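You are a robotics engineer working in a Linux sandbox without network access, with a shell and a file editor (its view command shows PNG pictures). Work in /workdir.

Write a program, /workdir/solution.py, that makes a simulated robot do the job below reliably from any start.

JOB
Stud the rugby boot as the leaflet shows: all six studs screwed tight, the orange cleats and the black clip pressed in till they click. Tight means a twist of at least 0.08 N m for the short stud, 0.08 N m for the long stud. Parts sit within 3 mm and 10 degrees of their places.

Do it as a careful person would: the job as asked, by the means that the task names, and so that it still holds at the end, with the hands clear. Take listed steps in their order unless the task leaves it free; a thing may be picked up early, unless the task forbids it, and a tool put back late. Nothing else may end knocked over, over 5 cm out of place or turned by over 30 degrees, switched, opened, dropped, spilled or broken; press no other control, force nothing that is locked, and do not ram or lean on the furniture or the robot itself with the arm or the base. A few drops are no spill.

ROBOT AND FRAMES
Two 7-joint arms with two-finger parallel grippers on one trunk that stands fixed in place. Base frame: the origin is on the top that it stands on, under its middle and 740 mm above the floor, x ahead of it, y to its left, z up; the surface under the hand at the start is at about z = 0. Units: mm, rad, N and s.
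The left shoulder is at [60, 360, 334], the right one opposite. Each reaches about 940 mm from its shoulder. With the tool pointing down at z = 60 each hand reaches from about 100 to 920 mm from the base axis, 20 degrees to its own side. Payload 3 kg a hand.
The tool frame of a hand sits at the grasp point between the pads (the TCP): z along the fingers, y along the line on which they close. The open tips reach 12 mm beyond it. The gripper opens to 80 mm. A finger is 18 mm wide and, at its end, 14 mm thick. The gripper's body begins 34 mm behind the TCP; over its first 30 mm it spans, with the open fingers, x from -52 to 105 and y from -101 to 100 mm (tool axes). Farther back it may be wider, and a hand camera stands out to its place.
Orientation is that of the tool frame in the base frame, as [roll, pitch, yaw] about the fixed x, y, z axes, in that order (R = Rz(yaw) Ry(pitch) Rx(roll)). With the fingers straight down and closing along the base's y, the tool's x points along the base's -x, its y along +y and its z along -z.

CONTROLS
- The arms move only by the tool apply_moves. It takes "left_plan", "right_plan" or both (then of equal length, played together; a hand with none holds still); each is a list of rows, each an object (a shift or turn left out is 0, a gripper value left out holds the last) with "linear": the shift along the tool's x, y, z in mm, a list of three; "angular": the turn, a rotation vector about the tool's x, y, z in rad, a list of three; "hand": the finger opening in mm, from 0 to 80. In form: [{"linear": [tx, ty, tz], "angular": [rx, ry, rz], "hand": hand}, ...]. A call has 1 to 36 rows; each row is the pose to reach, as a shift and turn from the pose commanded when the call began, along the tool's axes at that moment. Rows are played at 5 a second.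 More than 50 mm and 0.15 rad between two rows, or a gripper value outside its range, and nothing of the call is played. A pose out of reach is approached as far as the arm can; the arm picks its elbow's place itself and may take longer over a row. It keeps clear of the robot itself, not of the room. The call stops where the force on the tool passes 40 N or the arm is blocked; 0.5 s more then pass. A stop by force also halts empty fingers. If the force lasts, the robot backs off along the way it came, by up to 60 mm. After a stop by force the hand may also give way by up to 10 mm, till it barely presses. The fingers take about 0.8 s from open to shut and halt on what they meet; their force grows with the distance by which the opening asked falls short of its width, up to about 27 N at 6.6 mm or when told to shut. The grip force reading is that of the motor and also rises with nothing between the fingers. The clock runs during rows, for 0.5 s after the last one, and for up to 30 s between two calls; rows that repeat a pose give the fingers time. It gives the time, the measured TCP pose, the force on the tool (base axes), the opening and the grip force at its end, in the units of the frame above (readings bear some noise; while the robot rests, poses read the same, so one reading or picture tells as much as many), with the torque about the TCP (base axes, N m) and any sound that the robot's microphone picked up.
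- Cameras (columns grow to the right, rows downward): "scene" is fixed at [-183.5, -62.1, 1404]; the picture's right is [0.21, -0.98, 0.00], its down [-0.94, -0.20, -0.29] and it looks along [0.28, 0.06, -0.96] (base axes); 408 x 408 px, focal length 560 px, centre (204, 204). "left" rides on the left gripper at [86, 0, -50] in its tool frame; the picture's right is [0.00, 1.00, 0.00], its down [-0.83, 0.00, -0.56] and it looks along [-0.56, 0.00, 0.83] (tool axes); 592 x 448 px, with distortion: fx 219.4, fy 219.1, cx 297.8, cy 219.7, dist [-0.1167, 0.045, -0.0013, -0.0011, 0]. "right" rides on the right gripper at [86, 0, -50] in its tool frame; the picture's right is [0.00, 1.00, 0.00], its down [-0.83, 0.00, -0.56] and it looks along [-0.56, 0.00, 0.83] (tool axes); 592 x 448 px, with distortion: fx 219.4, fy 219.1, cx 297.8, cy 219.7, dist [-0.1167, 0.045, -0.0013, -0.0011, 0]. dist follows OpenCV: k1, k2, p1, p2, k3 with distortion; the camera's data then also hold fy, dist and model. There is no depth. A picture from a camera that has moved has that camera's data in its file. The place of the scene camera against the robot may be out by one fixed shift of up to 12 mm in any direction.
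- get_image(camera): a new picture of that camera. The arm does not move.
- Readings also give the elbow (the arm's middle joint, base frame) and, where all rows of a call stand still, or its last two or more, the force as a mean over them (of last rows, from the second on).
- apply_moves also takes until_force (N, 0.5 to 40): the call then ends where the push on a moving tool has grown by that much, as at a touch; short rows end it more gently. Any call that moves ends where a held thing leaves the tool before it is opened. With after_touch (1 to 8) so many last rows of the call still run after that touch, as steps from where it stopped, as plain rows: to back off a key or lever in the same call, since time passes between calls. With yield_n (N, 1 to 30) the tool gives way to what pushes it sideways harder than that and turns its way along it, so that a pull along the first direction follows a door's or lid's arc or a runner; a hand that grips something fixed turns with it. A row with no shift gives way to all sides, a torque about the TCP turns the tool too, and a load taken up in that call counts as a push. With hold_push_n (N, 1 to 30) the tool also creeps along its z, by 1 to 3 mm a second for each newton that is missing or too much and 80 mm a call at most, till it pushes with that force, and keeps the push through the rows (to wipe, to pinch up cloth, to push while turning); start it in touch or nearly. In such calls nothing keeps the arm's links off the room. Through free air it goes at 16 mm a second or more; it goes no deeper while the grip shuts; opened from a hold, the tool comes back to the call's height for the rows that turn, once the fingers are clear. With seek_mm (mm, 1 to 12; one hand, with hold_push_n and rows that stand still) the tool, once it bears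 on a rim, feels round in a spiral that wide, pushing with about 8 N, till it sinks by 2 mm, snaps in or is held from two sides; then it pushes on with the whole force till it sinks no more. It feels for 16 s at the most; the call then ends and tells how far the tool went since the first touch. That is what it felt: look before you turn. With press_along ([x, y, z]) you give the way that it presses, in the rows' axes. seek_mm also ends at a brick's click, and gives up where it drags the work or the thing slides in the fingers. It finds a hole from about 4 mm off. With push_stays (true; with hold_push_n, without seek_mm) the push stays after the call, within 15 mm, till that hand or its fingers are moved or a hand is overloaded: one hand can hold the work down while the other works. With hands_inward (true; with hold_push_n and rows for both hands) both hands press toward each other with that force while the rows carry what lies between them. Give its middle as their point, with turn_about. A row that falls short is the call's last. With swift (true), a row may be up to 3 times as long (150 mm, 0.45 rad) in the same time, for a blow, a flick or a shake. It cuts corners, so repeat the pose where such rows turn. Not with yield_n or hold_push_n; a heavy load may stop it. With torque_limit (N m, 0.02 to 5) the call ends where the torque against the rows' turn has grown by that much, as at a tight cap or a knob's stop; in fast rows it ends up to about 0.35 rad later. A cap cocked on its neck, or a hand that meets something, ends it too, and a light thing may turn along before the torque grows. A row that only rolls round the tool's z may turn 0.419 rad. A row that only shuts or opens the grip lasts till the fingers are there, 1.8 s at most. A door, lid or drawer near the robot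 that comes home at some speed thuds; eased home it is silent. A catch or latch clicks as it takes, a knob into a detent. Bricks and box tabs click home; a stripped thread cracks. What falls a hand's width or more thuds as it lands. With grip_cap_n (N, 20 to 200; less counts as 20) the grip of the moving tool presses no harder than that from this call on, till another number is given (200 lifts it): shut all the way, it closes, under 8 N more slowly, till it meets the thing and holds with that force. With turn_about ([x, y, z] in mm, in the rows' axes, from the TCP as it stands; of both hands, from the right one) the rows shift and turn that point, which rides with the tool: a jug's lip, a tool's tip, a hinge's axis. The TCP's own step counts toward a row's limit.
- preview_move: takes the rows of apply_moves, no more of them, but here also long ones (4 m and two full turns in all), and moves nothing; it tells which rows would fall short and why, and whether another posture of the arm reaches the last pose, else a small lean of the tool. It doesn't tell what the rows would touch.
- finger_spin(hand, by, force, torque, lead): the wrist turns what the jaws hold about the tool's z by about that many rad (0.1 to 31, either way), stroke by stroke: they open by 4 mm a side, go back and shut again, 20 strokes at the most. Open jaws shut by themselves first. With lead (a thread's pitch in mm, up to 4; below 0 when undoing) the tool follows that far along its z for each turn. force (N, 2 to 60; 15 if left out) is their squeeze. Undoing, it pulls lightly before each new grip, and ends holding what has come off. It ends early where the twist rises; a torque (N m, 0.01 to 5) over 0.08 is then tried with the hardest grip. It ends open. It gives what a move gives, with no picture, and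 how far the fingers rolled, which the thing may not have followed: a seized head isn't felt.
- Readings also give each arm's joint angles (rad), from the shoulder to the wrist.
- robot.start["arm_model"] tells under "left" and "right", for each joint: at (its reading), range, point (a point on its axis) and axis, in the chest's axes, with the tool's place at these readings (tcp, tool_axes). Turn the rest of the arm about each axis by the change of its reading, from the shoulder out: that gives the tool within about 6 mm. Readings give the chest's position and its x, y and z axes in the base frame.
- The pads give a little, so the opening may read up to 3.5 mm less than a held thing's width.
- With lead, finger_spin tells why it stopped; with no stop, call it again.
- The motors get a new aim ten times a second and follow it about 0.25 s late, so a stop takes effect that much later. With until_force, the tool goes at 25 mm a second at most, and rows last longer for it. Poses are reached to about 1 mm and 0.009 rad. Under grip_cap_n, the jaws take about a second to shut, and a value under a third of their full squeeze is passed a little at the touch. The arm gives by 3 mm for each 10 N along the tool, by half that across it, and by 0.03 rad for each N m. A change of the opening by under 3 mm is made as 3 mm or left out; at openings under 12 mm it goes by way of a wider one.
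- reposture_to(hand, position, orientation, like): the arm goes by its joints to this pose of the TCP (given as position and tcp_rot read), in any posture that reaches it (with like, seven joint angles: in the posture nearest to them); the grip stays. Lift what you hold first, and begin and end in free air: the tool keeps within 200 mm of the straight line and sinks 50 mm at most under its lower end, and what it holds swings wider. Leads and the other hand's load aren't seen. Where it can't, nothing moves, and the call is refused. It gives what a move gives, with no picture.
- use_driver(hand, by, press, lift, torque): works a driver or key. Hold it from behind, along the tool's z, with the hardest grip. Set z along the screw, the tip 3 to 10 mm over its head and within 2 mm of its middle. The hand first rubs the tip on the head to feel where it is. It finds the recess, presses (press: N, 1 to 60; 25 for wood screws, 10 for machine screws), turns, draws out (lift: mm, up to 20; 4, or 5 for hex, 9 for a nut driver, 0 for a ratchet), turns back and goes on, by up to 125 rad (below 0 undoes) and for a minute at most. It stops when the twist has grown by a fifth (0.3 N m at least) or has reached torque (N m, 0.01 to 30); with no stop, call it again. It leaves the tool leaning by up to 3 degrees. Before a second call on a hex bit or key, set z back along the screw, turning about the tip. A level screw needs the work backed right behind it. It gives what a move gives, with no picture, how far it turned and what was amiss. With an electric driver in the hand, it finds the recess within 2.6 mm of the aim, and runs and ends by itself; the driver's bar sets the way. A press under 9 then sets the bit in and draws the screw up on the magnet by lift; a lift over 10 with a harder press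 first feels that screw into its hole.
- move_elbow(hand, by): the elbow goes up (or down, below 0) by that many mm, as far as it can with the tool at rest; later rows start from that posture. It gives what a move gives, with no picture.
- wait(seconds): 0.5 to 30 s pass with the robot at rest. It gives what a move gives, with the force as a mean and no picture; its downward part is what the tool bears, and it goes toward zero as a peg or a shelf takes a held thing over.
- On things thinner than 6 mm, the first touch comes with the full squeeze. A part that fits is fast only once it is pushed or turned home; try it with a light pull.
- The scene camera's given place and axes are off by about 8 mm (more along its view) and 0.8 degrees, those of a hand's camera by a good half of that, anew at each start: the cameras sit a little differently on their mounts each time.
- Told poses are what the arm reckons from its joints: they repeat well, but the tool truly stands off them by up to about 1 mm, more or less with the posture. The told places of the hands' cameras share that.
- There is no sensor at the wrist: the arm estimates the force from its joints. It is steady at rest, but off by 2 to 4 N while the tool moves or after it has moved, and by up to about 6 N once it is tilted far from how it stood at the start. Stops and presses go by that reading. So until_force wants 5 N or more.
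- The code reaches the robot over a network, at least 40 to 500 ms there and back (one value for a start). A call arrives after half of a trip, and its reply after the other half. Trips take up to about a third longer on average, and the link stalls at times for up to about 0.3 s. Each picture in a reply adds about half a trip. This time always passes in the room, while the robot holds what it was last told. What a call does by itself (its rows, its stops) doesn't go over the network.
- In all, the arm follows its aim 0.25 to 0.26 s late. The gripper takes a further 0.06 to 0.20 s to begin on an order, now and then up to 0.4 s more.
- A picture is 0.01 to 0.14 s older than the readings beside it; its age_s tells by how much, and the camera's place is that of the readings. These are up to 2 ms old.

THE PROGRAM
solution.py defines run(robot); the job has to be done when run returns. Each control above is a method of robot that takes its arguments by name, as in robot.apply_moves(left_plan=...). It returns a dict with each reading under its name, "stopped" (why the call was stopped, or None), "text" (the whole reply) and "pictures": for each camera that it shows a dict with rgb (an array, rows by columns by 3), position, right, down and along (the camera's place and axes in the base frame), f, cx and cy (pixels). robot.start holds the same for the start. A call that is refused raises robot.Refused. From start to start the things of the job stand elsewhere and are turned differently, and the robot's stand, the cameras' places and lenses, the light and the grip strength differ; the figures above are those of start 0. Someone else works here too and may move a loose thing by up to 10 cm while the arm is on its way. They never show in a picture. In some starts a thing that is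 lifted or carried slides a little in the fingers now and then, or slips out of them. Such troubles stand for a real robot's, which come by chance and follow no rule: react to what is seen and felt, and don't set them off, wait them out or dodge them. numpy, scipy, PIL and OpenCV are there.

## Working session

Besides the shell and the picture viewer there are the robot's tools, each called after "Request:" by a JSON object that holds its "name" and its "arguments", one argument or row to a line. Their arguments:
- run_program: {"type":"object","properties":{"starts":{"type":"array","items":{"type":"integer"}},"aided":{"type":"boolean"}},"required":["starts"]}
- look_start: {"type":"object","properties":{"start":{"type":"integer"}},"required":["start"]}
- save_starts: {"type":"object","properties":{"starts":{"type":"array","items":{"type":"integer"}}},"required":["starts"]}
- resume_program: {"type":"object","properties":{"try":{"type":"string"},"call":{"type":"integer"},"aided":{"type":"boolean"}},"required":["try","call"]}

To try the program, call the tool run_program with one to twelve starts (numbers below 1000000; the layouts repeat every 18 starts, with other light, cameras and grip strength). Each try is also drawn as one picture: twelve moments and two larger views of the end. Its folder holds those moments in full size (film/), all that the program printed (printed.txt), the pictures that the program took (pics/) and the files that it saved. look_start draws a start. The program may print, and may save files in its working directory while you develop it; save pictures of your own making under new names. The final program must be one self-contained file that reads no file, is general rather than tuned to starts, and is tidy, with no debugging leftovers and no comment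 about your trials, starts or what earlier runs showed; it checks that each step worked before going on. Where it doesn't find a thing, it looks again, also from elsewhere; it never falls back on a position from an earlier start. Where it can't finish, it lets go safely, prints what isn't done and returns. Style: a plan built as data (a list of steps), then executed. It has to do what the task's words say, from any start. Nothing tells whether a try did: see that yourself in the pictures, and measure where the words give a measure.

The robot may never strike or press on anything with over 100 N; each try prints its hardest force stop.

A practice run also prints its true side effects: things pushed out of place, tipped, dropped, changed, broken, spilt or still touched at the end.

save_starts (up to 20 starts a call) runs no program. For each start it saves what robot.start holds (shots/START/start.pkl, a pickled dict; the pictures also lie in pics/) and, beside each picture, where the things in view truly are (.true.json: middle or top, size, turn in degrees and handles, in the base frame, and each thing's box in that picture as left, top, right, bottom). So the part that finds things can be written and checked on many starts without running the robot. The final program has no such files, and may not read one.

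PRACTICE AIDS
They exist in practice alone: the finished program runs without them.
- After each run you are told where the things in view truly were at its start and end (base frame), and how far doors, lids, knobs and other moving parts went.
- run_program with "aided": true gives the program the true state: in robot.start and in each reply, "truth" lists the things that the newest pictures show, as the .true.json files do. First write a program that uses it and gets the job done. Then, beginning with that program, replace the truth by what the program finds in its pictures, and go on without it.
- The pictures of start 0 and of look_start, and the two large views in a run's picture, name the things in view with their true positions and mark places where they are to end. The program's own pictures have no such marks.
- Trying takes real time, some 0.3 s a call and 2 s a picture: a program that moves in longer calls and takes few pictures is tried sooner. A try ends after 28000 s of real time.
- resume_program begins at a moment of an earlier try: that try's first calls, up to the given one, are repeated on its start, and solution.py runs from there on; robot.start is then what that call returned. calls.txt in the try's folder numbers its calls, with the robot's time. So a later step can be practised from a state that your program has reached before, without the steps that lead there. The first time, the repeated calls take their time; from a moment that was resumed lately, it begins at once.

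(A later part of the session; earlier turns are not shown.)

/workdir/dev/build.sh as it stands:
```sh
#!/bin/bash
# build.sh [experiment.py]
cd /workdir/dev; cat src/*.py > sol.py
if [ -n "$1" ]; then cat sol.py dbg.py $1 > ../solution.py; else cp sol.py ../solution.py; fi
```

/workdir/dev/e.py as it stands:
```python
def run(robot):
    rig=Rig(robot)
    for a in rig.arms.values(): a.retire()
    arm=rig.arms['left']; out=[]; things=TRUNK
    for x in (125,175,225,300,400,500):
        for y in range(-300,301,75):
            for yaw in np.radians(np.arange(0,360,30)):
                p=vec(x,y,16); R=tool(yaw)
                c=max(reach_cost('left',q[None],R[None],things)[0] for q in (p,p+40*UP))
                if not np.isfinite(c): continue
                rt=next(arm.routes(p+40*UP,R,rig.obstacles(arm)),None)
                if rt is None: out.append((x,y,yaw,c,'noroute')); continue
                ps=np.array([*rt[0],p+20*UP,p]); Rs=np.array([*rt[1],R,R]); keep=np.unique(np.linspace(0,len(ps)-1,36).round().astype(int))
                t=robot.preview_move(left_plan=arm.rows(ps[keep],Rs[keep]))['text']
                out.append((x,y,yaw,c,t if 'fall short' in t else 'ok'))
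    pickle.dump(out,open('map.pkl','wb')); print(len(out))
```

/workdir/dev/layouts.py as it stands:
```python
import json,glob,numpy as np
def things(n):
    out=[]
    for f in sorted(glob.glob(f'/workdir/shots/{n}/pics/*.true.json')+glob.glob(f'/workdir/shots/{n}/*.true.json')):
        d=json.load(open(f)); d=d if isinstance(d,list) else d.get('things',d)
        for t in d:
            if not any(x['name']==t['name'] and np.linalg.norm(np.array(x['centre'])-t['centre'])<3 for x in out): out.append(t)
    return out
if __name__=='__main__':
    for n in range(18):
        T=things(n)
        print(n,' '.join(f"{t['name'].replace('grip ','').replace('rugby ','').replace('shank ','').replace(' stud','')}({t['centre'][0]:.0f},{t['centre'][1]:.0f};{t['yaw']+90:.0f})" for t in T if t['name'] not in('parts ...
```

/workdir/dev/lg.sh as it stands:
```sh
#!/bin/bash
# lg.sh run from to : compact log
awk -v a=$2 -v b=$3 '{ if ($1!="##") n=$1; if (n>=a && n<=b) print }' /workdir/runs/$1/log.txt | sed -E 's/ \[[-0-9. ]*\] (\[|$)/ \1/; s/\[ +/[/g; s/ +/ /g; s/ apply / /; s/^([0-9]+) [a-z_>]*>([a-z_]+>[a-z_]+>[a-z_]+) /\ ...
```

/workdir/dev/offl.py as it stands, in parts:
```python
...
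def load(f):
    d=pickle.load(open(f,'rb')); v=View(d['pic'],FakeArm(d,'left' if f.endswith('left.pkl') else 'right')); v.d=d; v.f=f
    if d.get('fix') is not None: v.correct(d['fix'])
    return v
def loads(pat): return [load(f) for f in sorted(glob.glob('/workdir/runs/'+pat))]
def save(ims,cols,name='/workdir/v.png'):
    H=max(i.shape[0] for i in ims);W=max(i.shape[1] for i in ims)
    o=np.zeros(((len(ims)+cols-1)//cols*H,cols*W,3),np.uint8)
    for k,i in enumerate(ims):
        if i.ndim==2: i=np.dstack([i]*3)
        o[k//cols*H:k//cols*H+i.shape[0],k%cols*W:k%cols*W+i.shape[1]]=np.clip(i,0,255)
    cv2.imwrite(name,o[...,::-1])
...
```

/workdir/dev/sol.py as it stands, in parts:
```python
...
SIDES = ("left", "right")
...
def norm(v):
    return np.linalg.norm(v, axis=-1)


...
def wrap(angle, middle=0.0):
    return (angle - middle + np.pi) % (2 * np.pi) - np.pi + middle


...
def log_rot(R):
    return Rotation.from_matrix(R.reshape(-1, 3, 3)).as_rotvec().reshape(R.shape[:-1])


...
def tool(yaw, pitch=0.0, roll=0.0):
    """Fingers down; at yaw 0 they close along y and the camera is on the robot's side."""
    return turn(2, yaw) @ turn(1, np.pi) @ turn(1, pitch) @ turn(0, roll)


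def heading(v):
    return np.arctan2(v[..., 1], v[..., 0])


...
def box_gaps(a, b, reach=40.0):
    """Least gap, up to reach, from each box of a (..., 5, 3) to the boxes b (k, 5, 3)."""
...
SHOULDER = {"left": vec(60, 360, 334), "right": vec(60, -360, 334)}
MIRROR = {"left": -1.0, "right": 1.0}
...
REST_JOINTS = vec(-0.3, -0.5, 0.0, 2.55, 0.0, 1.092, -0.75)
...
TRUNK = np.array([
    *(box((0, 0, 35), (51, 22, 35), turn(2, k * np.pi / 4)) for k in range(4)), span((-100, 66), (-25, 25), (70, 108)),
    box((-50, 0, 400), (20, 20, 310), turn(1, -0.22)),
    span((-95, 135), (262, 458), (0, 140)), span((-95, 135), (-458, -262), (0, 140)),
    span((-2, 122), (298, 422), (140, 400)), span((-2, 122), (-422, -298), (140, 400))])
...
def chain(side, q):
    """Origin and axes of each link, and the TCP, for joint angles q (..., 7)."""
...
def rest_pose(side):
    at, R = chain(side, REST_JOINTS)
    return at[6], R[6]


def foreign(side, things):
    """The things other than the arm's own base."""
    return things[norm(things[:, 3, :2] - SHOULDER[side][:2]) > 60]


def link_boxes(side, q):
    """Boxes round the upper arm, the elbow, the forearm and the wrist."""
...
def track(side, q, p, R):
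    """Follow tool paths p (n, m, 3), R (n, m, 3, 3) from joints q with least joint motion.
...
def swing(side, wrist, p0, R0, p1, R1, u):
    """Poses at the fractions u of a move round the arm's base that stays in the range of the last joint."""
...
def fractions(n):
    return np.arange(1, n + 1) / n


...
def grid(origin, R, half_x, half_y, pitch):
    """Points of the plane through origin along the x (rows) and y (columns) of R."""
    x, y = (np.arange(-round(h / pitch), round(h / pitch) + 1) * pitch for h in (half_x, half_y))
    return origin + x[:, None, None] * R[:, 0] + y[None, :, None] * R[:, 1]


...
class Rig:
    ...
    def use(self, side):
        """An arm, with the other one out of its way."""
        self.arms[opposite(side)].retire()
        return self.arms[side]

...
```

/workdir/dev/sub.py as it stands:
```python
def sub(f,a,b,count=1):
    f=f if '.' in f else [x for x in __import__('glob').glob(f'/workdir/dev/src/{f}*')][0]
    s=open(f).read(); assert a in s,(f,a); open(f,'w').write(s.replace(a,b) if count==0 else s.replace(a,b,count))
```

```bash
cd /workdir/dev; ./build.sh; cat > t2.py <<'E'
exec(open('offl.py').read())
D=pickle.load(open('/workdir/runs/027_start4/map.pkl','rb'))
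def ch(t): return '.' if t=='ok' else 'n' if t=='noroute' else 'B' if "robot's body" in t else 'O' if 'other arm' in t else 'J' if 'joint' in t else '?'
p=np.array([(x,y,16) for x,y,*_ in D],float); R=tool(np.array([d[2] for d in D])); V=np.array([ch(d[4]) for d in D]); side='left'
q,_=track(side,REST_JOINTS,*swing(side,REST_JOINTS[6],*rest_pose(side),p,R,fractions(6))); q,room=track(side,q[:,-1],p[:,None],R[:,None]); q=q[:,0]
links=box_gaps(link_boxes(side,q),foreign(side,TRUNK),150).min(-1)
rel=wrap(np.array([d[2] for d in D])-heading(p-SHOULDER[side]),-0.75)
for a in np.arange(-3.9,2.4,0.15):
    k=(rel>=a)&(rel<a+.15); print(f'{a:.2f} q7 {q[k,6].mean():.2f} q3 {q[k,2].mean():.2f}',''.join(V[k][np.argsort(p[k,0]+p[k,1]*.01)]))
k=(V!='.')&(rel>-3.5)&(rel<2.0)
print([(int(a[0]),int(a[1]),v,int(l)) for a,v,l in zip(p[k],V[k],links[k])])
k=(V=='.')&(links<70); print([(int(a[0]),int(a[1]),int(l)) for a,l in zip(p[k],links[k])])
E
python t2.py
```

```text
-3.90 q7 -3.41 q3 0.09 BnBBBBJBB.JJ.
-3.75 q7 -3.31 q3 -0.04 BBB.JJJBJ.
-3.60 q7 -3.25 q3 0.22 BJBBBBBBJB.J.
-3.45 q7 -3.01 q3 0.33 nBBBBBBBJJ.
-3.30 q7 -2.75 q3 -0.24 BnJJJBB.JJ
-3.15 q7 -2.79 q3 0.23 JBJBBBJJJJ.
-3.00 q7 -2.61 q3 0.30 BJBBBBBJBB.JJ
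-2.85 q7 -2.44 q3 0.31 BnBBBJB.JJ.
-2.70 q7 -2.23 q3 -0.03 JBJJJBB...
-2.55 q7 -2.14 q3 0.22 BJBBJOBB.....
-2.40 q7 -1.94 q3 0.33 BBBBBO.....
-2.25 q7 -2.18 q3 0.77 Bn........
-2.10 q7 -1.68 q3 0.23 ...........
-1.95 q7 -1.52 q3 0.30 .............
-1.80 q7 -1.50 q3 0.52 Bn.B........
-1.65 q7 -1.39 q3 0.52 ..........
-1.50 q7 -1.03 q3 0.23 .............
-1.35 q7 -0.87 q3 0.34 ...........
-1.20 q7 -1.09 q3 0.78 Onn........
-1.05 q7 -0.57 q3 0.23 ..........
-0.90 q7 -0.43 q3 0.30 .............
-0.75 q7 -0.40 q3 0.50 O.n...........
-0.60 q7 -0.32 q3 0.57 ...n.....
-0.45 q7 0.07 q3 0.24 .............
-0.30 q7 0.19 q3 0.35 B...B......
-0.15 q7 0.07 q3 0.70 O.n...n......
-0.00 q7 0.49 q3 0.26 .........
0.15 q7 0.64 q3 0.30 ..B...........
0.30 q7 0.68 q3 0.54 B.n.B........
0.45 q7 0.75 q3 0.58 .........
0.60 q7 1.15 q3 0.26 .............
0.75 q7 1.27 q3 0.36 n.B.........
0.90 q7 1.10 q3 0.73 BO..........
1.05 q7 1.56 q3 0.27 .........
1.20 q7 1.71 q3 0.32 ...B...........
1.35 q7 1.71 q3 0.54 B.nB........
1.50 q7 1.75 q3 0.55 .........
1.65 q7 2.01 q3 0.17 .............
1.80 q7 2.01 q3 0.13 BB..BB......
1.95 q7 1.76 q3 0.56 B.........
2.10 q7 2.01 q3 -0.11 .........
2.25 q7 2.01 q3 -0.26 .........
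[(125, -225, np.str_('B'), 24), (125, -225, np.str_('B'), 2), (125, -225, np.str_('B'), 23), (125, -225, np.str_('B'), 23), (125, -225, np.str_('B'), 23), (125, -225, np.str_('B'), 23), (125, -225, np.str_('O'), 23), (125, -225, np.str_('O'), 23), (125, -225, np.str_('O'), 24), (125, -225, np.str_('B'), 24), (125, -225, np.str_('B'), 24), (125, -150, np.str_('n'), 12), (125, -150, np.str_('n'), 12), (125, -150, np.str_('n'), 12), (125, -150, np.str_('n'), 13), (125, -150, np.str_('n'), 13), (125, -150, np.str_('O'), 14), (125, -75, np.str_('n'), 1), (125, -75, np.str_('n'), 0), (125, -75, np.str_('n'), 1), (125, -75, np.str_('n'), 2), (125, -75, np.str_('n'), 3), (125, 0, np.str_('B'), 35), (125, 0, np.str_('n'), 40), (125, 0, np.str_('B'), 37), (125, 0, np.str_('B'), 36), (125, 0, np.str_('B'), 34), (175, -300, np.str_('B'), 0), (175, -225, np.str_('B'), 22), (175, -225, np.str_('B'), 32), (175, -225, np.str_('B'), 32), (175, -225, np.str_('B'), 32), (175, -225, np.str_('B'), 32), (175, -225, np.str_('B'), 31), (175, -225, np.str_('B'), 32), (175, -150, np.str_('B'), 47), (175, -150, np.str_('B'), 48), (175, -150, np.str_('B'), 48), (175, -75, np.str_('B'), 34), (175, -75, np.str_('B'), 35), (175, -75, np.str_('B'), 36), (175, 0, np.str_('B'), 32), (175, 0, np.str_('J'), 39), (175, 0, np.str_('B'), 45), (175, 75, np.str_('J'), 63), (175, 75, np.str_('J'), 63), (225, -300, np.str_('B'), 22), (225, -300, np.str_('B'), 7), (225, -300, np.str_('B'), 30), (225, -300, np.str_('B'), 29), (225, -300, np.str_('B'), 28), (225, -300, np.str_('B'), 25), (225, -300, np.str_('B'), 24), (225, -225, np.str_('B'), 40), (225, -225, np.str_('B'), 32), (225, -225, np.str_('B'), 31), (225, -225, np.str_('O'), 32), (225, -150, np.str_('B'), 55), (225, -150, np.str_('B'), 55), (225, -150, np.str_('B'),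 55), (225, -75, np.str_('B'), 60), (225, -75, np.str_('B'), 61), (225, 0, np.str_('B'), 71), (225, 0, np.str_('J'), 72), (225, 75, np.str_('J'), 65), (225, 75, np.str_('J'), 71), (225, 150, np.str_('J'), 150), (225, 150, np.str_('n'), 62), (300, -300, np.str_('B'), 42), (300, -300, np.str_('B'), 41), (300, -300, np.str_('O'), 41), (300, -225, np.str_('B'), 90), (300, -225, np.str_('B'), 89), (300, -150, np.str_('B'), 100), (300, -150, np.str_('B'), 100), (300, -75, np.str_('B'), 93), (300, -75, np.str_('B'), 94), (300, 0, np.str_('J'), 91), (300, 0, np.str_('J'), 93), (300, 75, np.str_('B'), 102), (300, 75, np.str_('J'), 105), (300, 150, np.str_('J'), 117), (300, 150, np.str_('J'), 125), (300, 225, np.str_('J'), 150), (300, 225, np.str_('J'), 150), (300, 225, np.str_('n'), 150), (300, 225, np.str_('n'), 150), (400, -300, np.str_('J'), 121), (400, -300, np.str_('J'), 120), (400, -225, np.str_('J'), 137), (400, -225, np.str_('B'), 136), (400, -150, np.str_('B'), 150), (400, -150, np.str_('B'), 150), (400, -75, np.str_('B'), 150), (400, -75, np.str_('B'), 150), (400, 0, np.str_('B'), 150), (400, 0, np.str_('B'), 150), (400, 75, np.str_('B'), 150), (400, 75, np.str_('B'), 150), (400, 150, np.str_('J'), 150), (500, -225, np.str_('J'), 150), (500, -225, np.str_('J'), 150), (500, -150, np.str_('J'), 150), (500, -150, np.str_('J'), 150), (500, -75, np.str_('J'), 150), (500, -75, np.str_('J'), 150), (500, 0, np.str_('J'), 150), (500, 75, np.str_('J'), 150), (500, 150, np.str_('J'), 150)]
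[(125, -150, 14), (125, -150, 13), (125, -150, 13), (125, -150, 14), (125, 0, 35), (125, 0, 35), (125, 0, 34), (125, 0, 34), (125, 0, 34), (175, -225, 31), (175, -225, 31), (175, -225, 32), (175, -225, 32), (175, -150, 49), (175, -150, 21), (175, -150, 48), (175, -150, 48), (175, -150, 49), (175, -150, 49), (175, -150, 49), (175, -150, 49), (175, -75, 42), (175, -75, 11), (175, -75, 36), (175, -75, 37), (175, -75, 38), (175, -75, 39), (175, -75, 40), (175, -75, 41), (175, 0, 63), (175, 0, 21), (175, 0, 51), (175, 0, 56), (175, 0, 61), (175, 0, 63), (175, 0, 64), (175, 0, 63), (175, 75, 63), (175, 75, 63), (175, 75, 26), (175, 75, 63), (175, 75, 63), (175, 75, 63), (175, 75, 63), (175, 75, 63), (175, 75, 63), (225, -300, 27), (225, -300, 26), (225, -300, 26), (225, -300, 23), (225, -225, 33), (225, -225, 7), (225, -225, 32), (225, -225, 32), (225, -225, 32), (225, -225, 33), (225, -225, 33), (225, -225, 33), (225, -150, 56), (225, -150, 51), (225, -150, 44), (225, -150, 55), (225, -150, 56), (225, -150, 56), (225, -150, 56), (225, -150, 56), (225, -150, 57), (225, -75, 56), (225, -75, 33), (225, -75, 61), (225, -75, 62), (225, -75, 62), (225, -75, 64), (225, -75, 66), (225, -75, 68), (225, 0, 69), (225, 0, 25), (225, 75, 64), (225, 150, 62), (225, 150, 62), (225, 150, 63), (225, 150, 34), (225, 150, 64), (225, 150, 62), (225, 150, 62), (225, 150, 62), (300, -300, 36), (300, -300, 35), (300, -300, 13), (300, -300, 40), (300, -300, 39), (300, -300, 39), (300, -300, 38), (300, -300, 37), (300, -300, 36), (300, -225, 38), (300, -75, 66), (300, 0, 59)]
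```

```bash
cd /workdir/dev; python - <<'E'
import pickle,glob,re,numpy as np
d=pickle.load(open('/workdir/shots/4/start.pkl','rb'))
for s in ('left','right'):
    m=d['arm_model'][s]; J=m['joints'] if isinstance(m,dict) and 'joints' in m else m
    print(s,[(j['at'],j['range'],np.round(j['axis'],1).tolist()) for j in J] if isinstance(J,list) else J)
Q={'left':[],'right':[]}
for f in glob.glob('/workdir/runs/02[13]*/log.txt'):
    for l in open(f):
        m=re.search(r' (left|right) p=.*t=\S+ \[([^]]*)\]',l)
        if m: Q[m[1]].append(list(map(float,m[2].split())))
for s in Q: print(s,np.min(Q[s],0),np.max(Q[s],0))
E
```

```text
left {'at': [0.15254, -0.13718, 0.08116, 2.0916, 0.01152, 1.18613, 0.22846], 'range': [[-2.86234, 2.86234], [-1.72788, 1.72788], [-2.86234, 2.86234], [0.10472, 3.03687], [-2.86234, 2.86234], [-0.57596, 3.12414], [-3.64774, 2.07694]], 'point': [[60.0, 360.0, 0.0], [60.0, 360.0, 0.0], [17.3, 366.6, 313.1], [96.8, 347.6, 324.3], [473.4, 259.0, 256.9], [473.4, 259.0, 256.9], [559.2, 239.1, 150.0]], 'axis': [[0.0, 0.0, -1.0], [0.1519, 0.9884, 0.0], [0.1352, -0.0208, -0.9906], [0.2307, 0.973, 0.0111], [-0.9031, 0.2099, 0.3746], [0.2265, 0.974, 0.0004], [-0.0007, -0.0002, 1.0]], 'slides': [False, False, False, False, False, False, False], 'tcp': [559.3, 239.1, 50.0], 'tool_axes': [[-1.0, 0.0, -0.0007], [0.0, 1.0, 0.0002], [0.0007, 0.0002, -1.0]]}
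right {'at': [0.0754, -0.08343, 0.07557, 2.00137, 0.00716, 1.22278, 0.14696], 'range': [[-2.86234, 2.86234], [-1.72788, 1.72788], [-2.86234, 2.86234], [0.10472, 3.03687], [-2.86234, 2.86234], [-0.57596, 3.12414], [-3.64774, 2.07694]], 'point': [[60.0, -360.0, 0.0], [60.0, -360.0, 0.0], [33.8, -362.0, 314.9], [115.0, -349.6, 321.8], [499.8, -291.6, 268.6], [499.8, -291.6, 268.6], [586.9, -278.5, 161.7]], 'axis': [[0.0, 0.0, 1.0], [-0.0753, 0.9972, 0.0], [-0.0831, -0.0063, 0.9965], [-0.15, 0.9887, -0.0063], [0.9299, 0.1389, -0.3405], [-0.1476, 0.9891, 0.0005], [0.0005, 0.0006, -1.0]], 'slides': [False, False, False, False, False, False, False], 'tcp': [587.0, -278.5, 61.7], 'tool_axes': [[-1.0, -0.0012, -0.0005], [-0.0012, 1.0, 0.0006], [0.0005, 0.0006, -1.0]]}
left [-2.48 -1.11 -2.66  0.69 -2.17 -0.3  -3.64] [2.06 1.37 2.86 3.01 2.03 1.73 2.07]
right [-2.49 -0.95 -2.6   0.96 -2.41 -0.55 -3.27] [2.87 1.39 2.39 2.98 1.47 1.5  2.08]
```

```bash
cd /workdir/dev; cat > t2.py <<'E'
exec(open('offl.py').read())
import re
import matplotlib; matplotlib.use('Agg'); import matplotlib.pyplot as plt
fig,ax=plt.subplots(2,3,figsize=(16,9))
for i,side in enumerate(SIDES):
    Q=[]
    for f in glob.glob('/workdir/runs/02[13]*/log.txt'):
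        for l in open(f):
            m=re.search(r'reach (left|right) p=.*t=\S+ \[([^]]*)\]',l)
            if m and m[1]==side: Q.append(list(map(float,m[2].split())))
    Q=np.array(Q); at,R=chain(side,Q); p=at[6]; R=R[6]; k=(R[:,2,2]<-0.95)&(p[:,2]<220); Q,p,R=Q[k],p[k],R[k]
    rel=-MIRROR[side]*wrap(heading(-R[:,:,0])-heading(p-SHOULDER[side]),0.75*MIRROR[side])
    c=-MIRROR[side]*p[:,1]
    for j,(y,t) in enumerate(((Q[:,6],'q7'),(Q[:,2],'q3'),(Q[:,4],'q5'))):
        s=ax[i,j].scatter(rel,y,c=c,s=12,cmap='jet'); ax[i,j].set_title(side+' '+t); ax[i,j].grid()
plt.colorbar(s); plt.tight_layout(); plt.savefig('/workdir/v.png',dpi=80)
E
python t2.py
```

```text
Traceback (most recent call last):
  File "/workdir/dev/t2.py", line 3, in <module>
    import matplotlib; matplotlib.use('Agg'); import matplotlib.pyplot as plt
    ^^^^^^^^^^^^^^^^^
ModuleNotFoundError: No module named 'matplotlib'
```

View /workdir/v.png

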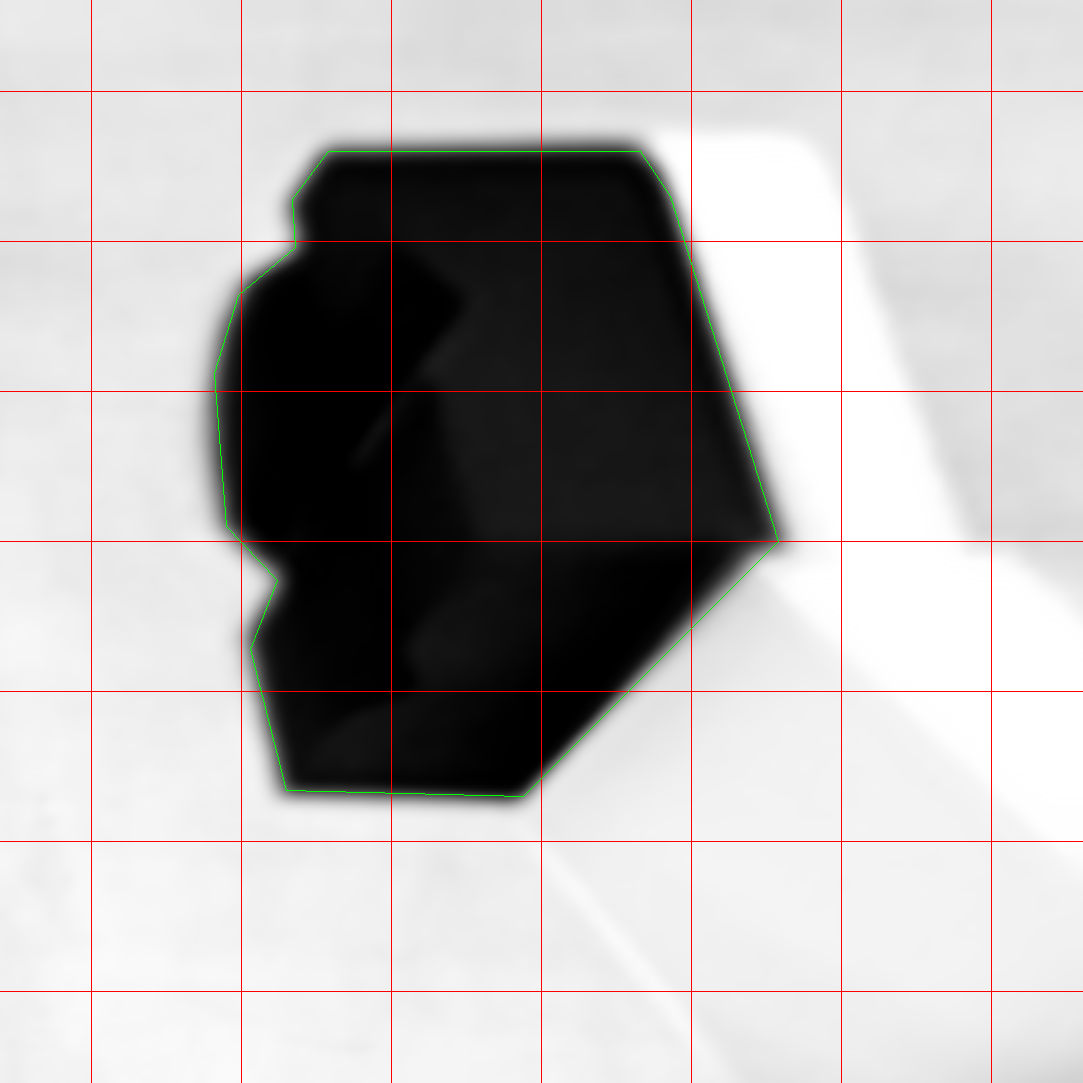

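```bash
cd /workdir/dev; cat > t2.py <<'E'
exec(open('offl.py').read())
import re
for i,side in enumerate(SIDES):
    Q=[]
    for f in glob.glob('/workdir/runs/02[13]*/log.txt'):
        for l in open(f):
            m=re.search(r'reach (left|right) p=.*t=\S+ \[([^]]*)\]',l)
            if m and m[1]==side: Q.append(list(map(float,m[2].split())))
    Q=np.array(Q); at,R=chain(side,Q); p=at[6]; R=R[6]; k=(R[:,2,2]<-0.95)&(p[:,2]<220); Q,p,R=Q[k],p[k],R[k]
    rel=-MIRROR[side]*wrap(heading(-R[:,:,0])-heading(p-SHOULDER[side]),0.75*MIRROR[side]); print(side)
    for a in np.arange(-4,2.5,0.5):
        k=(rel>=a)&(rel<a+.5)
        if k.any(): print(f'{a:.1f} n{k.sum()} q7',np.quantile(Q[k,6],[0,.5,1]),'q3',np.quantile(Q[k,2],[0,.5,1]),'q2',np.quantile(Q[k,1],[0,.5,1]),'q5',np.quantile(Q[k,4],[0,.5,1]))
E
python t2.py; python - <<'E'
import pickle,numpy as np
D=pickle.load(open('/workdir/runs/027_start4/map.pkl','rb'))
for x,y,w,c,t in D:
    if (x,y) in ((400,0),(500,-75),(300,150)) and t!='ok': print(x,y,round(np.degrees(w)),t[28:300])
E
```

```text
left
-3.5 n11 q7 [-2.96 -2.87 -2.51] q3 [0.13 0.41 1.29] q2 [0.2  0.68 1.26] q5 [-0.94 -0.44 -0.13]
-3.0 n7 q7 [-2.58 -1.9  -1.78] q3 [-0.04  0.43  0.87] q2 [0.03 0.36 0.68] q5 [-1.5  -1.2   0.03]
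-2.5 n28 q7 [-2.63 -1.96 -1.2 ] q3 [-1.84  0.54  1.16] q2 [-1.08 -0.01  1.01] q5 [-1.41 -0.14  0.3 ]
-2.0 n21 q7 [-2.92 -1.58 -0.64] q3 [0.18 0.38 1.84] q2 [-0.74  0.37  1.19] q5 [-1.32 -0.32  1.57]
-1.5 n28 q7 [-1.67 -0.89 -0.23] q3 [-1.78  0.43  1.11] q2 [-0.82  0.29  1.04] q5 [-1.44 -0.39  0.22]
-1.0 n114 q7 [-1.07 -0.56 -0.14] q3 [-0.29  0.42  0.88] q2 [-0.28  0.19  1.18] q5 [-1.04 -0.03  0.24]
-0.5 n32 q7 [-0.52  0.02  0.55] q3 [-0.11  0.5   1.02] q2 [-0.13  0.41  0.73] q5 [-0.98 -0.24  0.13]
0.0 n34 q7 [-0.3   0.53  1.11] q3 [-0.36  0.45  2.75] q2 [-0.26  0.46  1.23] q5 [-1.31 -0.24  0.69]
0.5 n40 q7 [0.   0.79 1.75] q3 [-1.76  0.38  2.29] q2 [-0.54  0.29  1.03] q5 [-1.28 -0.01  0.98]
1.0 n33 q7 [0.65 1.41 2.03] q3 [-1.97  0.23  2.33] q2 [-0.53  0.54  1.21] q5 [-1.34 -0.23  1.11]
1.5 n2 q7 [0.89 0.89 0.89] q3 [0.   0.02 0.04] q2 [0.17 0.17 0.18] q5 [0.81 0.83 0.86]
right
-3.5 n35 q7 [-2.95 -2.6  -1.84] q3 [0.09 0.83 1.03] q2 [0.31 0.91 1.13] q5 [-1.55 -0.83 -0.39]
-3.0 n53 q7 [-2.94 -2.36 -1.53] q3 [-0.04  1.06  1.27] q2 [0.1  0.39 1.32] q5 [-1.23 -0.83  0.  ]
-2.5 n146 q7 [-2.24 -1.84 -1.38] q3 [0.09 0.72 1.  ] q2 [-0.28  0.6   1.22] q5 [-1.12 -0.79 -0.01]
-2.0 n21 q7 [-1.98 -1.34 -0.9 ] q3 [0.   0.53 1.04] q2 [0.02 0.62 1.03] q5 [-0.95 -0.58 -0.01]
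-1.5 n29 q7 [-1.25 -0.94 -0.48] q3 [-2.53  0.48  0.81] q2 [-0.25  0.36  1.06] q5 [-0.87 -0.44  0.17]
-1.0 n69 q7 [-0.93 -0.53 -0.19] q3 [-0.33  0.24  0.84] q2 [-0.26  0.16  0.88] q5 [-0.79 -0.04  0.13]
-0.5 n35 q7 [-0.56 -0.18  0.57] q3 [-0.3   0.38  0.83] q2 [-0.14  0.54  1.02] q5 [-0.92 -0.24  0.22]
0.0 n40 q7 [0.07 0.39 0.88] q3 [-0.28  0.37  1.11] q2 [-0.26  0.53  0.99] q5 [-0.62 -0.23  0.4 ]
0.5 n36 q7 [0.27 0.75 1.26] q3 [-0.38  0.4   2.39] q2 [-0.39  0.42  1.09] q5 [-0.44  0.01  0.8 ]
1.0 n30 q7 [0.67 1.26 1.75] q3 [-0.61  0.32  0.96] q2 [-0.24  0.41  0.99] q5 [-0.72 -0.17  0.65]
1.5 n8 q7 [1.33 1.65 2.08] q3 [-0.24  0.4   0.48] q2 [0.15 0.4  0.83] q5 [-0.33 -0.12  0.56]
300 150 120 row 23, 24 (row 23: joint 7 at its end (1 is at the shoulder); short by 1.0 mm and 0.227 rad; another posture of the arm reaches the last pose)
300 150 150 row 23, 24, 25 (row 23: joint 7 at its end (1 is at the shoulder); short by 1.0 mm and 0.279 rad; another posture of the arm reaches the last pose)
400 0 120 row 23, 24, 25, 26, 27, 28 (row 23: the arm would meet the robot's body; short by 2.0 mm and 0.401 rad; another posture of the arm reaches the last pose)
400 0 150 row 23, 24, 25 (row 23: the arm would meet the robot's body; short by 2.0 mm and 0.541 rad; another posture of the arm reaches the last pose)
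500 -75 120 row 23, 24, 25, 26, 27, 28, 29 (row 23: joint 7 at its end (1 is at the shoulder); short by 1.0 mm and 0.419 rad; another posture of the arm reaches the last pose)
500 -75 150 row 23, 24, 25 (row 23: joint 7 at its end (1 is at the shoulder); short by 3.0 mm and 0.611 rad; another posture of the arm reaches the last pose)
```

```bash
cd /workdir/dev; python - <<'E'
from sub import sub
sub('30','''        return [{"linear": (self.R.T @ (a - self.p)).tolist(), "angular": log_rot(self.R.T @ A).tolist()}
                for a, A in zip(p, R)]
''','''        """Poses as shifts and turns from the commanded one; a turn past half a circle goes on growing."""
        turns = log_rot(self.R.T @ R)
        for before, w in zip(turns, turns[1:]):
            if norm(w - before) > np.pi:
                w *= 1 - 2 * np.pi / norm(w)
        return [{"linear": (self.R.T @ (a - self.p)).tolist(), "angular": w.tolist()} for a, w in zip(p, turns)]
''')
E
./build.sh e.py
```

```text
(no output)
```

Request:
{"name": "run_program", "arguments": {
  "starts": [4],
  "aided": true
}}

```text
start 4: the program ran to its end; ended at 125 s after 469 calls; force stops 0; side effects: none; picture: runs/028_start4/film.png
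truly, at the start (base frame, mm): long stud middle [269.0, 46.0, 8.0], turned 121.0 degrees; long stud middle [245.0, -13.0, 8.0], turned 58.0 degrees; short stud middle [278.0, 239.0, 8.0], turned -116.0 degrees; short stud middle [474.0, 89.0, 8.0], turned -94.0 degrees; short stud middle [440.0, 12.0, 8.0], turned -123.0 degrees; short stud middle [387.0, 306.0, 8.0], turned -27.0 degrees; grip cleat middle [477.0, -216.0, 6.0], turned -136.0 degrees; grip cleat middle [266.0, -201.0, 6.0], turned 52.0 degrees; grip cleat middle [449.0, -39.0, 6.0], turned -142.0 degrees; grip cleat middle [174.0, -70.0, 6.0], turned 149.0 degrees; shank clip middle [237.0, -86.0, 8.0], turned 30.0 degrees; parts bin middle [601.0, 395.0, 63.0], turned -87.0 degrees; leaflet middle [619.0, -25.0, 133.0], turned -91.0 degrees; stud holder middle [366.0, 185.0, 8.0], turned -90.0 degrees; cleat holder middle [366.0, -290.0, 8.0], turned -90.0 degrees
truly, at the end (base frame, mm): long stud middle [269.0, 46.0, 8.0], turned 121.0 degrees; long stud middle [245.0, -13.0, 8.0], turned 58.0 degrees; short stud middle [278.0, 239.0, 8.0], turned -116.0 degrees; short stud middle [474.0, 89.0, 8.0], turned -94.0 degrees; short stud middle [440.0, 12.0, 8.0], turned -123.0 degrees; short stud middle [387.0, 306.0, 8.0], turned -27.0 degrees; grip cleat middle [477.0, -216.0, 6.0], turned -136.0 degrees; grip cleat middle [266.0, -201.0, 6.0], turned 52.0 degrees; grip cleat middle [449.0, -39.0, 6.0], turned -142.0 degrees; grip cleat middle [174.0, -70.0, 6.0], turned 149.0 degrees; shank clip middle [237.0, -86.0, 8.0], turned 30.0 degrees; parts bin middle [601.0, 395.0, 63.0], turned -87.0 degrees; clipboard middle [601.0, -495.0, 9.0], turned -176.0 degrees; cleat holder middle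 [366.0, -290.0, 8.0], turned -90.0 degrees; stud holder middle [366.0, 185.0, 8.0], turned -90.0 degrees
480
```

```bash
cd /workdir/dev; cat > t2.py <<'E'
exec(open('offl.py').read())
D=pickle.load(open('/workdir/runs/028_start4/map.pkl','rb'))
def ch(t): return '.' if t=='ok' else 'n' if t=='noroute' else 'B' if "robot's body" in t else 'O' if 'other arm' in t else 'J' if 'joint' in t else '?'
M={(x,y,round(np.degrees(w))):ch(t) for x,y,w,c,t in D}
print('   ',*[f'{y:12d}' for y in range(-300,301,75)])
for x in (125,175,225,300,400,500):
    print(x,*[''.join(M.get((x,y,w),' ') for w in range(0,360,30))+'' for y in range(-300,301,75)],sep='|')
p=np.array([(x,y,16) for x,y,*_ in D],float); R=tool(np.array([d[2] for d in D])); V=np.array([ch(d[4]) for d in D]); side='left'
q,_=track(side,REST_JOINTS,*swing(side,REST_JOINTS[6],*rest_pose(side),p,R,fractions(6))); q,room=track(side,q[:,-1],p[:,None],R[:,None]); q=q[:,0]
links=box_gaps(link_boxes(side,q),foreign(side,TRUNK),150).min(-1)
for a in range(0,100,10): print(a,''.join(V[(links>=a)&(links<a+10)]))
E
python t2.py
```

```text
            -300         -225         -150          -75            0           75          150          225          300
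125|            |BBBBBBBOOOBB|. nnnnnn...O|n       nnnn|B .n.....B..|  J         |            |            |            
175| B          |.BB.BBB...BB|............|.. .........|.. .........|............|            |            |            
225|BB BBB...BB.|.B..........|............|............|............|............|...BJ ..n...|            |            
300|............|............|............|............|............|............|... ........|....BJJ...nn|            
400|............|............|............|............|............|............|............|............|............
500|            |............|............|............|............|............|............|............|............
0 BnnnnnBB.
10 .nnnnnn...O..
20 BBBBBBOOOBBB...BBB...BB..
30 B.....B...B.BBB...BB.........B....................
40 .nJ...............B.....
50 ...............
60 .................................n....
70 .............
80 ............
90 ...........................
```

```bash
cd /workdir/dev; cat > t2.py <<'E'
import pickle,glob,os,numpy as np
for s in (22,27):
    seen=[]
    for f in sorted(glob.glob(f'/workdir/runs/023_start{s}/*.pkl')):
        for t in pickle.load(open(f,'rb'))['truth'] or []:
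            if t['name'] in('grip cleat','shank clip') and t['centre'][2]<110:
                if not any(n==t['name'] and np.linalg.norm(np.subtract(c,t['centre']))<4 for n,c in seen): seen.append((t['name'],t['centre'])); print(s,os.path.basename(f)[:12],t['name'],t['centre'],t['tilt'])
E
python t2.py; ./lg.sh 023_start22 80 85 220 | grep -v "^##";  ./lg.sh 023_start22 152 163 150; grep -B3 -A1 "left the" ../runs/023_start27/log.txt | cut -c1-130; ./lg.sh 023_start34 0 800 170 | grep -B9 TROUBLE
```

```text
22 0006_sweep_l grip cleat [476.0, -217.0, 6.0] 95
22 0006_sweep_l grip cleat [266.0, -201.0, 6.0] 95
22 0006_sweep_l grip cleat [449.0, -39.0, 6.0] 95
22 0006_sweep_l grip cleat [174.0, -70.0, 6.0] 95
22 0006_sweep_l shank clip [237.0, -86.0, 8.0] 0
22 0089_inspect grip cleat [509.0, -44.0, 6.0] 95
22 0111_inspect grip cleat [176.0, -146.0, 6.0] 95
22 0130_inspect grip cleat [180.0, -148.0, 6.0] 95
22 0175_sweep_r grip cleat [191.0, 38.0, 6.0] 95
22 0250_inspect grip cleat [431.0, -31.0, 6.0] 91
22 0250_inspect grip cleat [453.0, -41.0, 6.0] 95
22 0416_inspect shank clip [175.0, -98.0, 8.0] 0
27 0007_sweep_l grip cleat [390.0, -50.0, 6.0] 95
27 0007_sweep_l grip cleat [441.0, -116.0, 6.0] 95
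27 0007_sweep_l grip cleat [119.0, -217.0, 6.0] 95
27 0007_sweep_l grip cleat [194.0, -91.0, 6.0] 95
27 0007_sweep_l shank clip [179.0, -14.0, 8.0] 0
27 0094_inspect grip cleat [375.0, -352.0, 6.0] 95
27 0211_inspect grip cleat [356.0, -391.0, 6.0] 95
27 0250_confirm grip cleat [296.0, -323.0, 6.0] 95
27 0285_inspect grip cleat [150.0, -128.0, 6.0] 95
27 0380_inspect shank clip [170.0, -24.0, 8.0] 0
80 relocate>pick>line L p=[474.8 -214.3 15.8] gap=38.0 F=[-0.5 1.4 0.4] t=121.5 
81 pick>grip>line L p=[474.9 -214.3 15.8] gap=22.8 F=[0.4 1.7 0.4] t=122.7 
82 relocate>pick>line L p=[474.3 -214.1 55. ] gap=22.8 F=[-1. 0.6 -1.7] t=124.1 
84 go>retire>reach L p=[574.6 201.2 274.2] gap=0.0 F=[0.6 1.2 0.7] t=131.8 ['heard: thud', 'stopped in row 16 (left hand): the held thing left the tool; the commanded pose is now the measured ']
85 go>grip>line L p=[574.7 201.3 274.2] gap=79.9 F=[-0.4 0.8 1.7] t=133.6 
152 hand_over>settle>line R p=[329.5 0.2 299.8] gap=12.2 F=[0.1 0.7 0.6] t=218.2 
154 hand_over>travel>reach L p=[345. 73.3 344.5] gap=22.1 F=[0.6 1.6 0.9] t=222.9 
155 hand_over>travel>reach L p=[329.3 57.8 344.3] gap=22.1 F=[1.6 -0.2 0.7] t=223.7 
156 fetch>hand_over>line L p=[329.6 36.6 323.7] gap=22.1 F=[1. 2.3 0.9] t=224.4 
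157 hand_over>settle>line L p=[329.5 22.3 309.6] gap=22.1 F=[0.5 0.9 1.1] t=225.8 
158 hand_over>grip>line L p=[329.4 22.6 309.3] gap=13.9 F=[1.2 0.5 0.6] t=226.8 
## TROUBLE the L fingers stand 13.9 mm apart on a part 12 mm wide
159 hand_over>grip>line L p=[329.3 22.6 309.2] gap=27.7 F=[1.7 -0.2 1. ] t=227.9 
160 fetch>hand_over>line L p=[329.1 65. 351.3] gap=27.7 F=[-1.7 -1.3 -0.7] t=229.3 
162 use>retire>reach L p=[436.1 454.1 340.1] gap=27.7 F=[0. -0.8 -0.1] t=234.2 
163 use>retire>reach L p=[430.2 474.4 339.5] gap=27.7 F=[0. 2. -0.7] t=235.0 
202 apply free_up>relocate>pick>line left p=[393.2 -50.6  17.5] gap=36.7 F=[ 0.2 -1.8  0.7] t=289.1 [ 0.41  0.66  0.4   2.08 -0.02
203 apply relocate>pick>grip>line left p=[393.4 -50.5  17.5] gap=20.7 F=[ 0.1 -1.6  0.5] t=290.3 [ 0.42  0.66  0.4   2.08 -0.02  0
204 apply free_up>relocate>pick>line left p=[406.4 -50.3  55.6] gap=20.7 F=[-0.4 -1.6 -1.1] t=291.7 [ 0.38  0.59  0.43  2.07 -0.01
206 apply free_up>relocate>go>reach left p=[ 376.5 -349.5   60. ] gap=0.0 F=[ 1.  -1.9 -0.2] t=295.1 [ 0.87  1.11  0.35  1.11  0.0
## TROUBLE the left hand stopped 2 mm short on its way (stopped in row 12 (left hand): the held thing left the tool; the commanded
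207 apply inspect>go>grip>line left p=[ 376.9 -349.3   60. ] gap=80.0 F=[ 1.  -1.9 -0.2] t=296.9 [ 0.87  1.11  0.35  1.11  0.03  0
## match 1 cleat lying [472.2 -77.9] y118 f0 s2.48 l2.48 true lying d[0.2 -0.9] dy-0
76 relocate>pick>line L p=[472.2 -78.7 35.5] gap=37.0 F=[2.4 -1.6 0.8] t=139.8 
77 pick>settle>line L p=[471.7 -78.3 18.3] gap=37.0 F=[1.9 -1.3 -0.2] t=141.2 
78 pick>settle>line L p=[471.6 -78.2 18.4] gap=37.0 F=[1.9 -1.4 -0.3] t=142.2 
79 pick>settle>line L p=[471.9 -78.3 17. ] gap=37.0 F=[1.9 -1.5 -0.3] t=143.3 
80 pick>settle>line L p=[470.7 -78.7 18.6] gap=37.0 F=[2.2 -1.4 -1.4] t=144.3 
81 relocate>pick>line L p=[470.7 -78.6 15.5] gap=37.0 F=[1.9 -1.7 -1.2] t=145.5 
82 pick>grip>line L p=[470.7 -78.6 15.5] gap=18.6 F=[1.9 -1.7 -1.1] t=146.9 
83 relocate>pick>line L p=[470.5 -78.9 54.7] gap=0.0 F=[0.7 -0.5 -3.1] t=148.3 ['stopped in row 4 (left hand): the held thing left the tool; the commanded pose is now the
## TROUBLE the L fingers stand 0.0 mm apart on a part 20 mm wide
```

```bash
cd /workdir/dev; ls; wc -l src/*.py; cat build.sh
```

```text
b1.py
ba1.py
base.py
build.sh
cam.py
dbg.py
e.py
e0r.npy
e_cleat.py
e_data.py
e_full.py
e_geo.py
e_hand.py
e_hand2.py
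e_jig.py
e_leaf.py
e_leaf2.py
e_leaf3.py
e_part.py
e_probe.py
e_r.py
e_state.py
e_survey.py
ex.py
fit.sh
fix023.pkl
inhand.py
kin.py
layouts.py
lg.sh
lib.py
log.py
mkset.py
mont.py
offl.py
res.sh
set.pkl
sol.py
src
stubs.py
sub.py
t1.py
t2.py
t_block.py
t_block2.py
t_boot.py
t_find.py
t_grip.py
t_match.py
t_x.py
th.py
truthrig.py
   23 src/00_head.py
  109 src/10_geom.py
  108 src/20_kin.py
  180 src/30_motion.py
   74 src/40_view.py
  111 src/45_boot.py
   83 src/50_parts.py
   63 src/60_scene.py
  111 src/62_find.py
   92 src/63_match.py
  178 src/65_plan.py
   59 src/70_rig.py
  132 src/75_look.py
  154 src/80_handle.py
  157 src/85_fit.py
   52 src/90_job.py
 1686 total
#!/bin/bash
# build.sh [experiment.py]
cd /workdir/dev; cat src/*.py > sol.py
if [ -n "$1" ]; then cat sol.py dbg.py $1 > ../solution.py; else cp sol.py ../solution.py; fi
```

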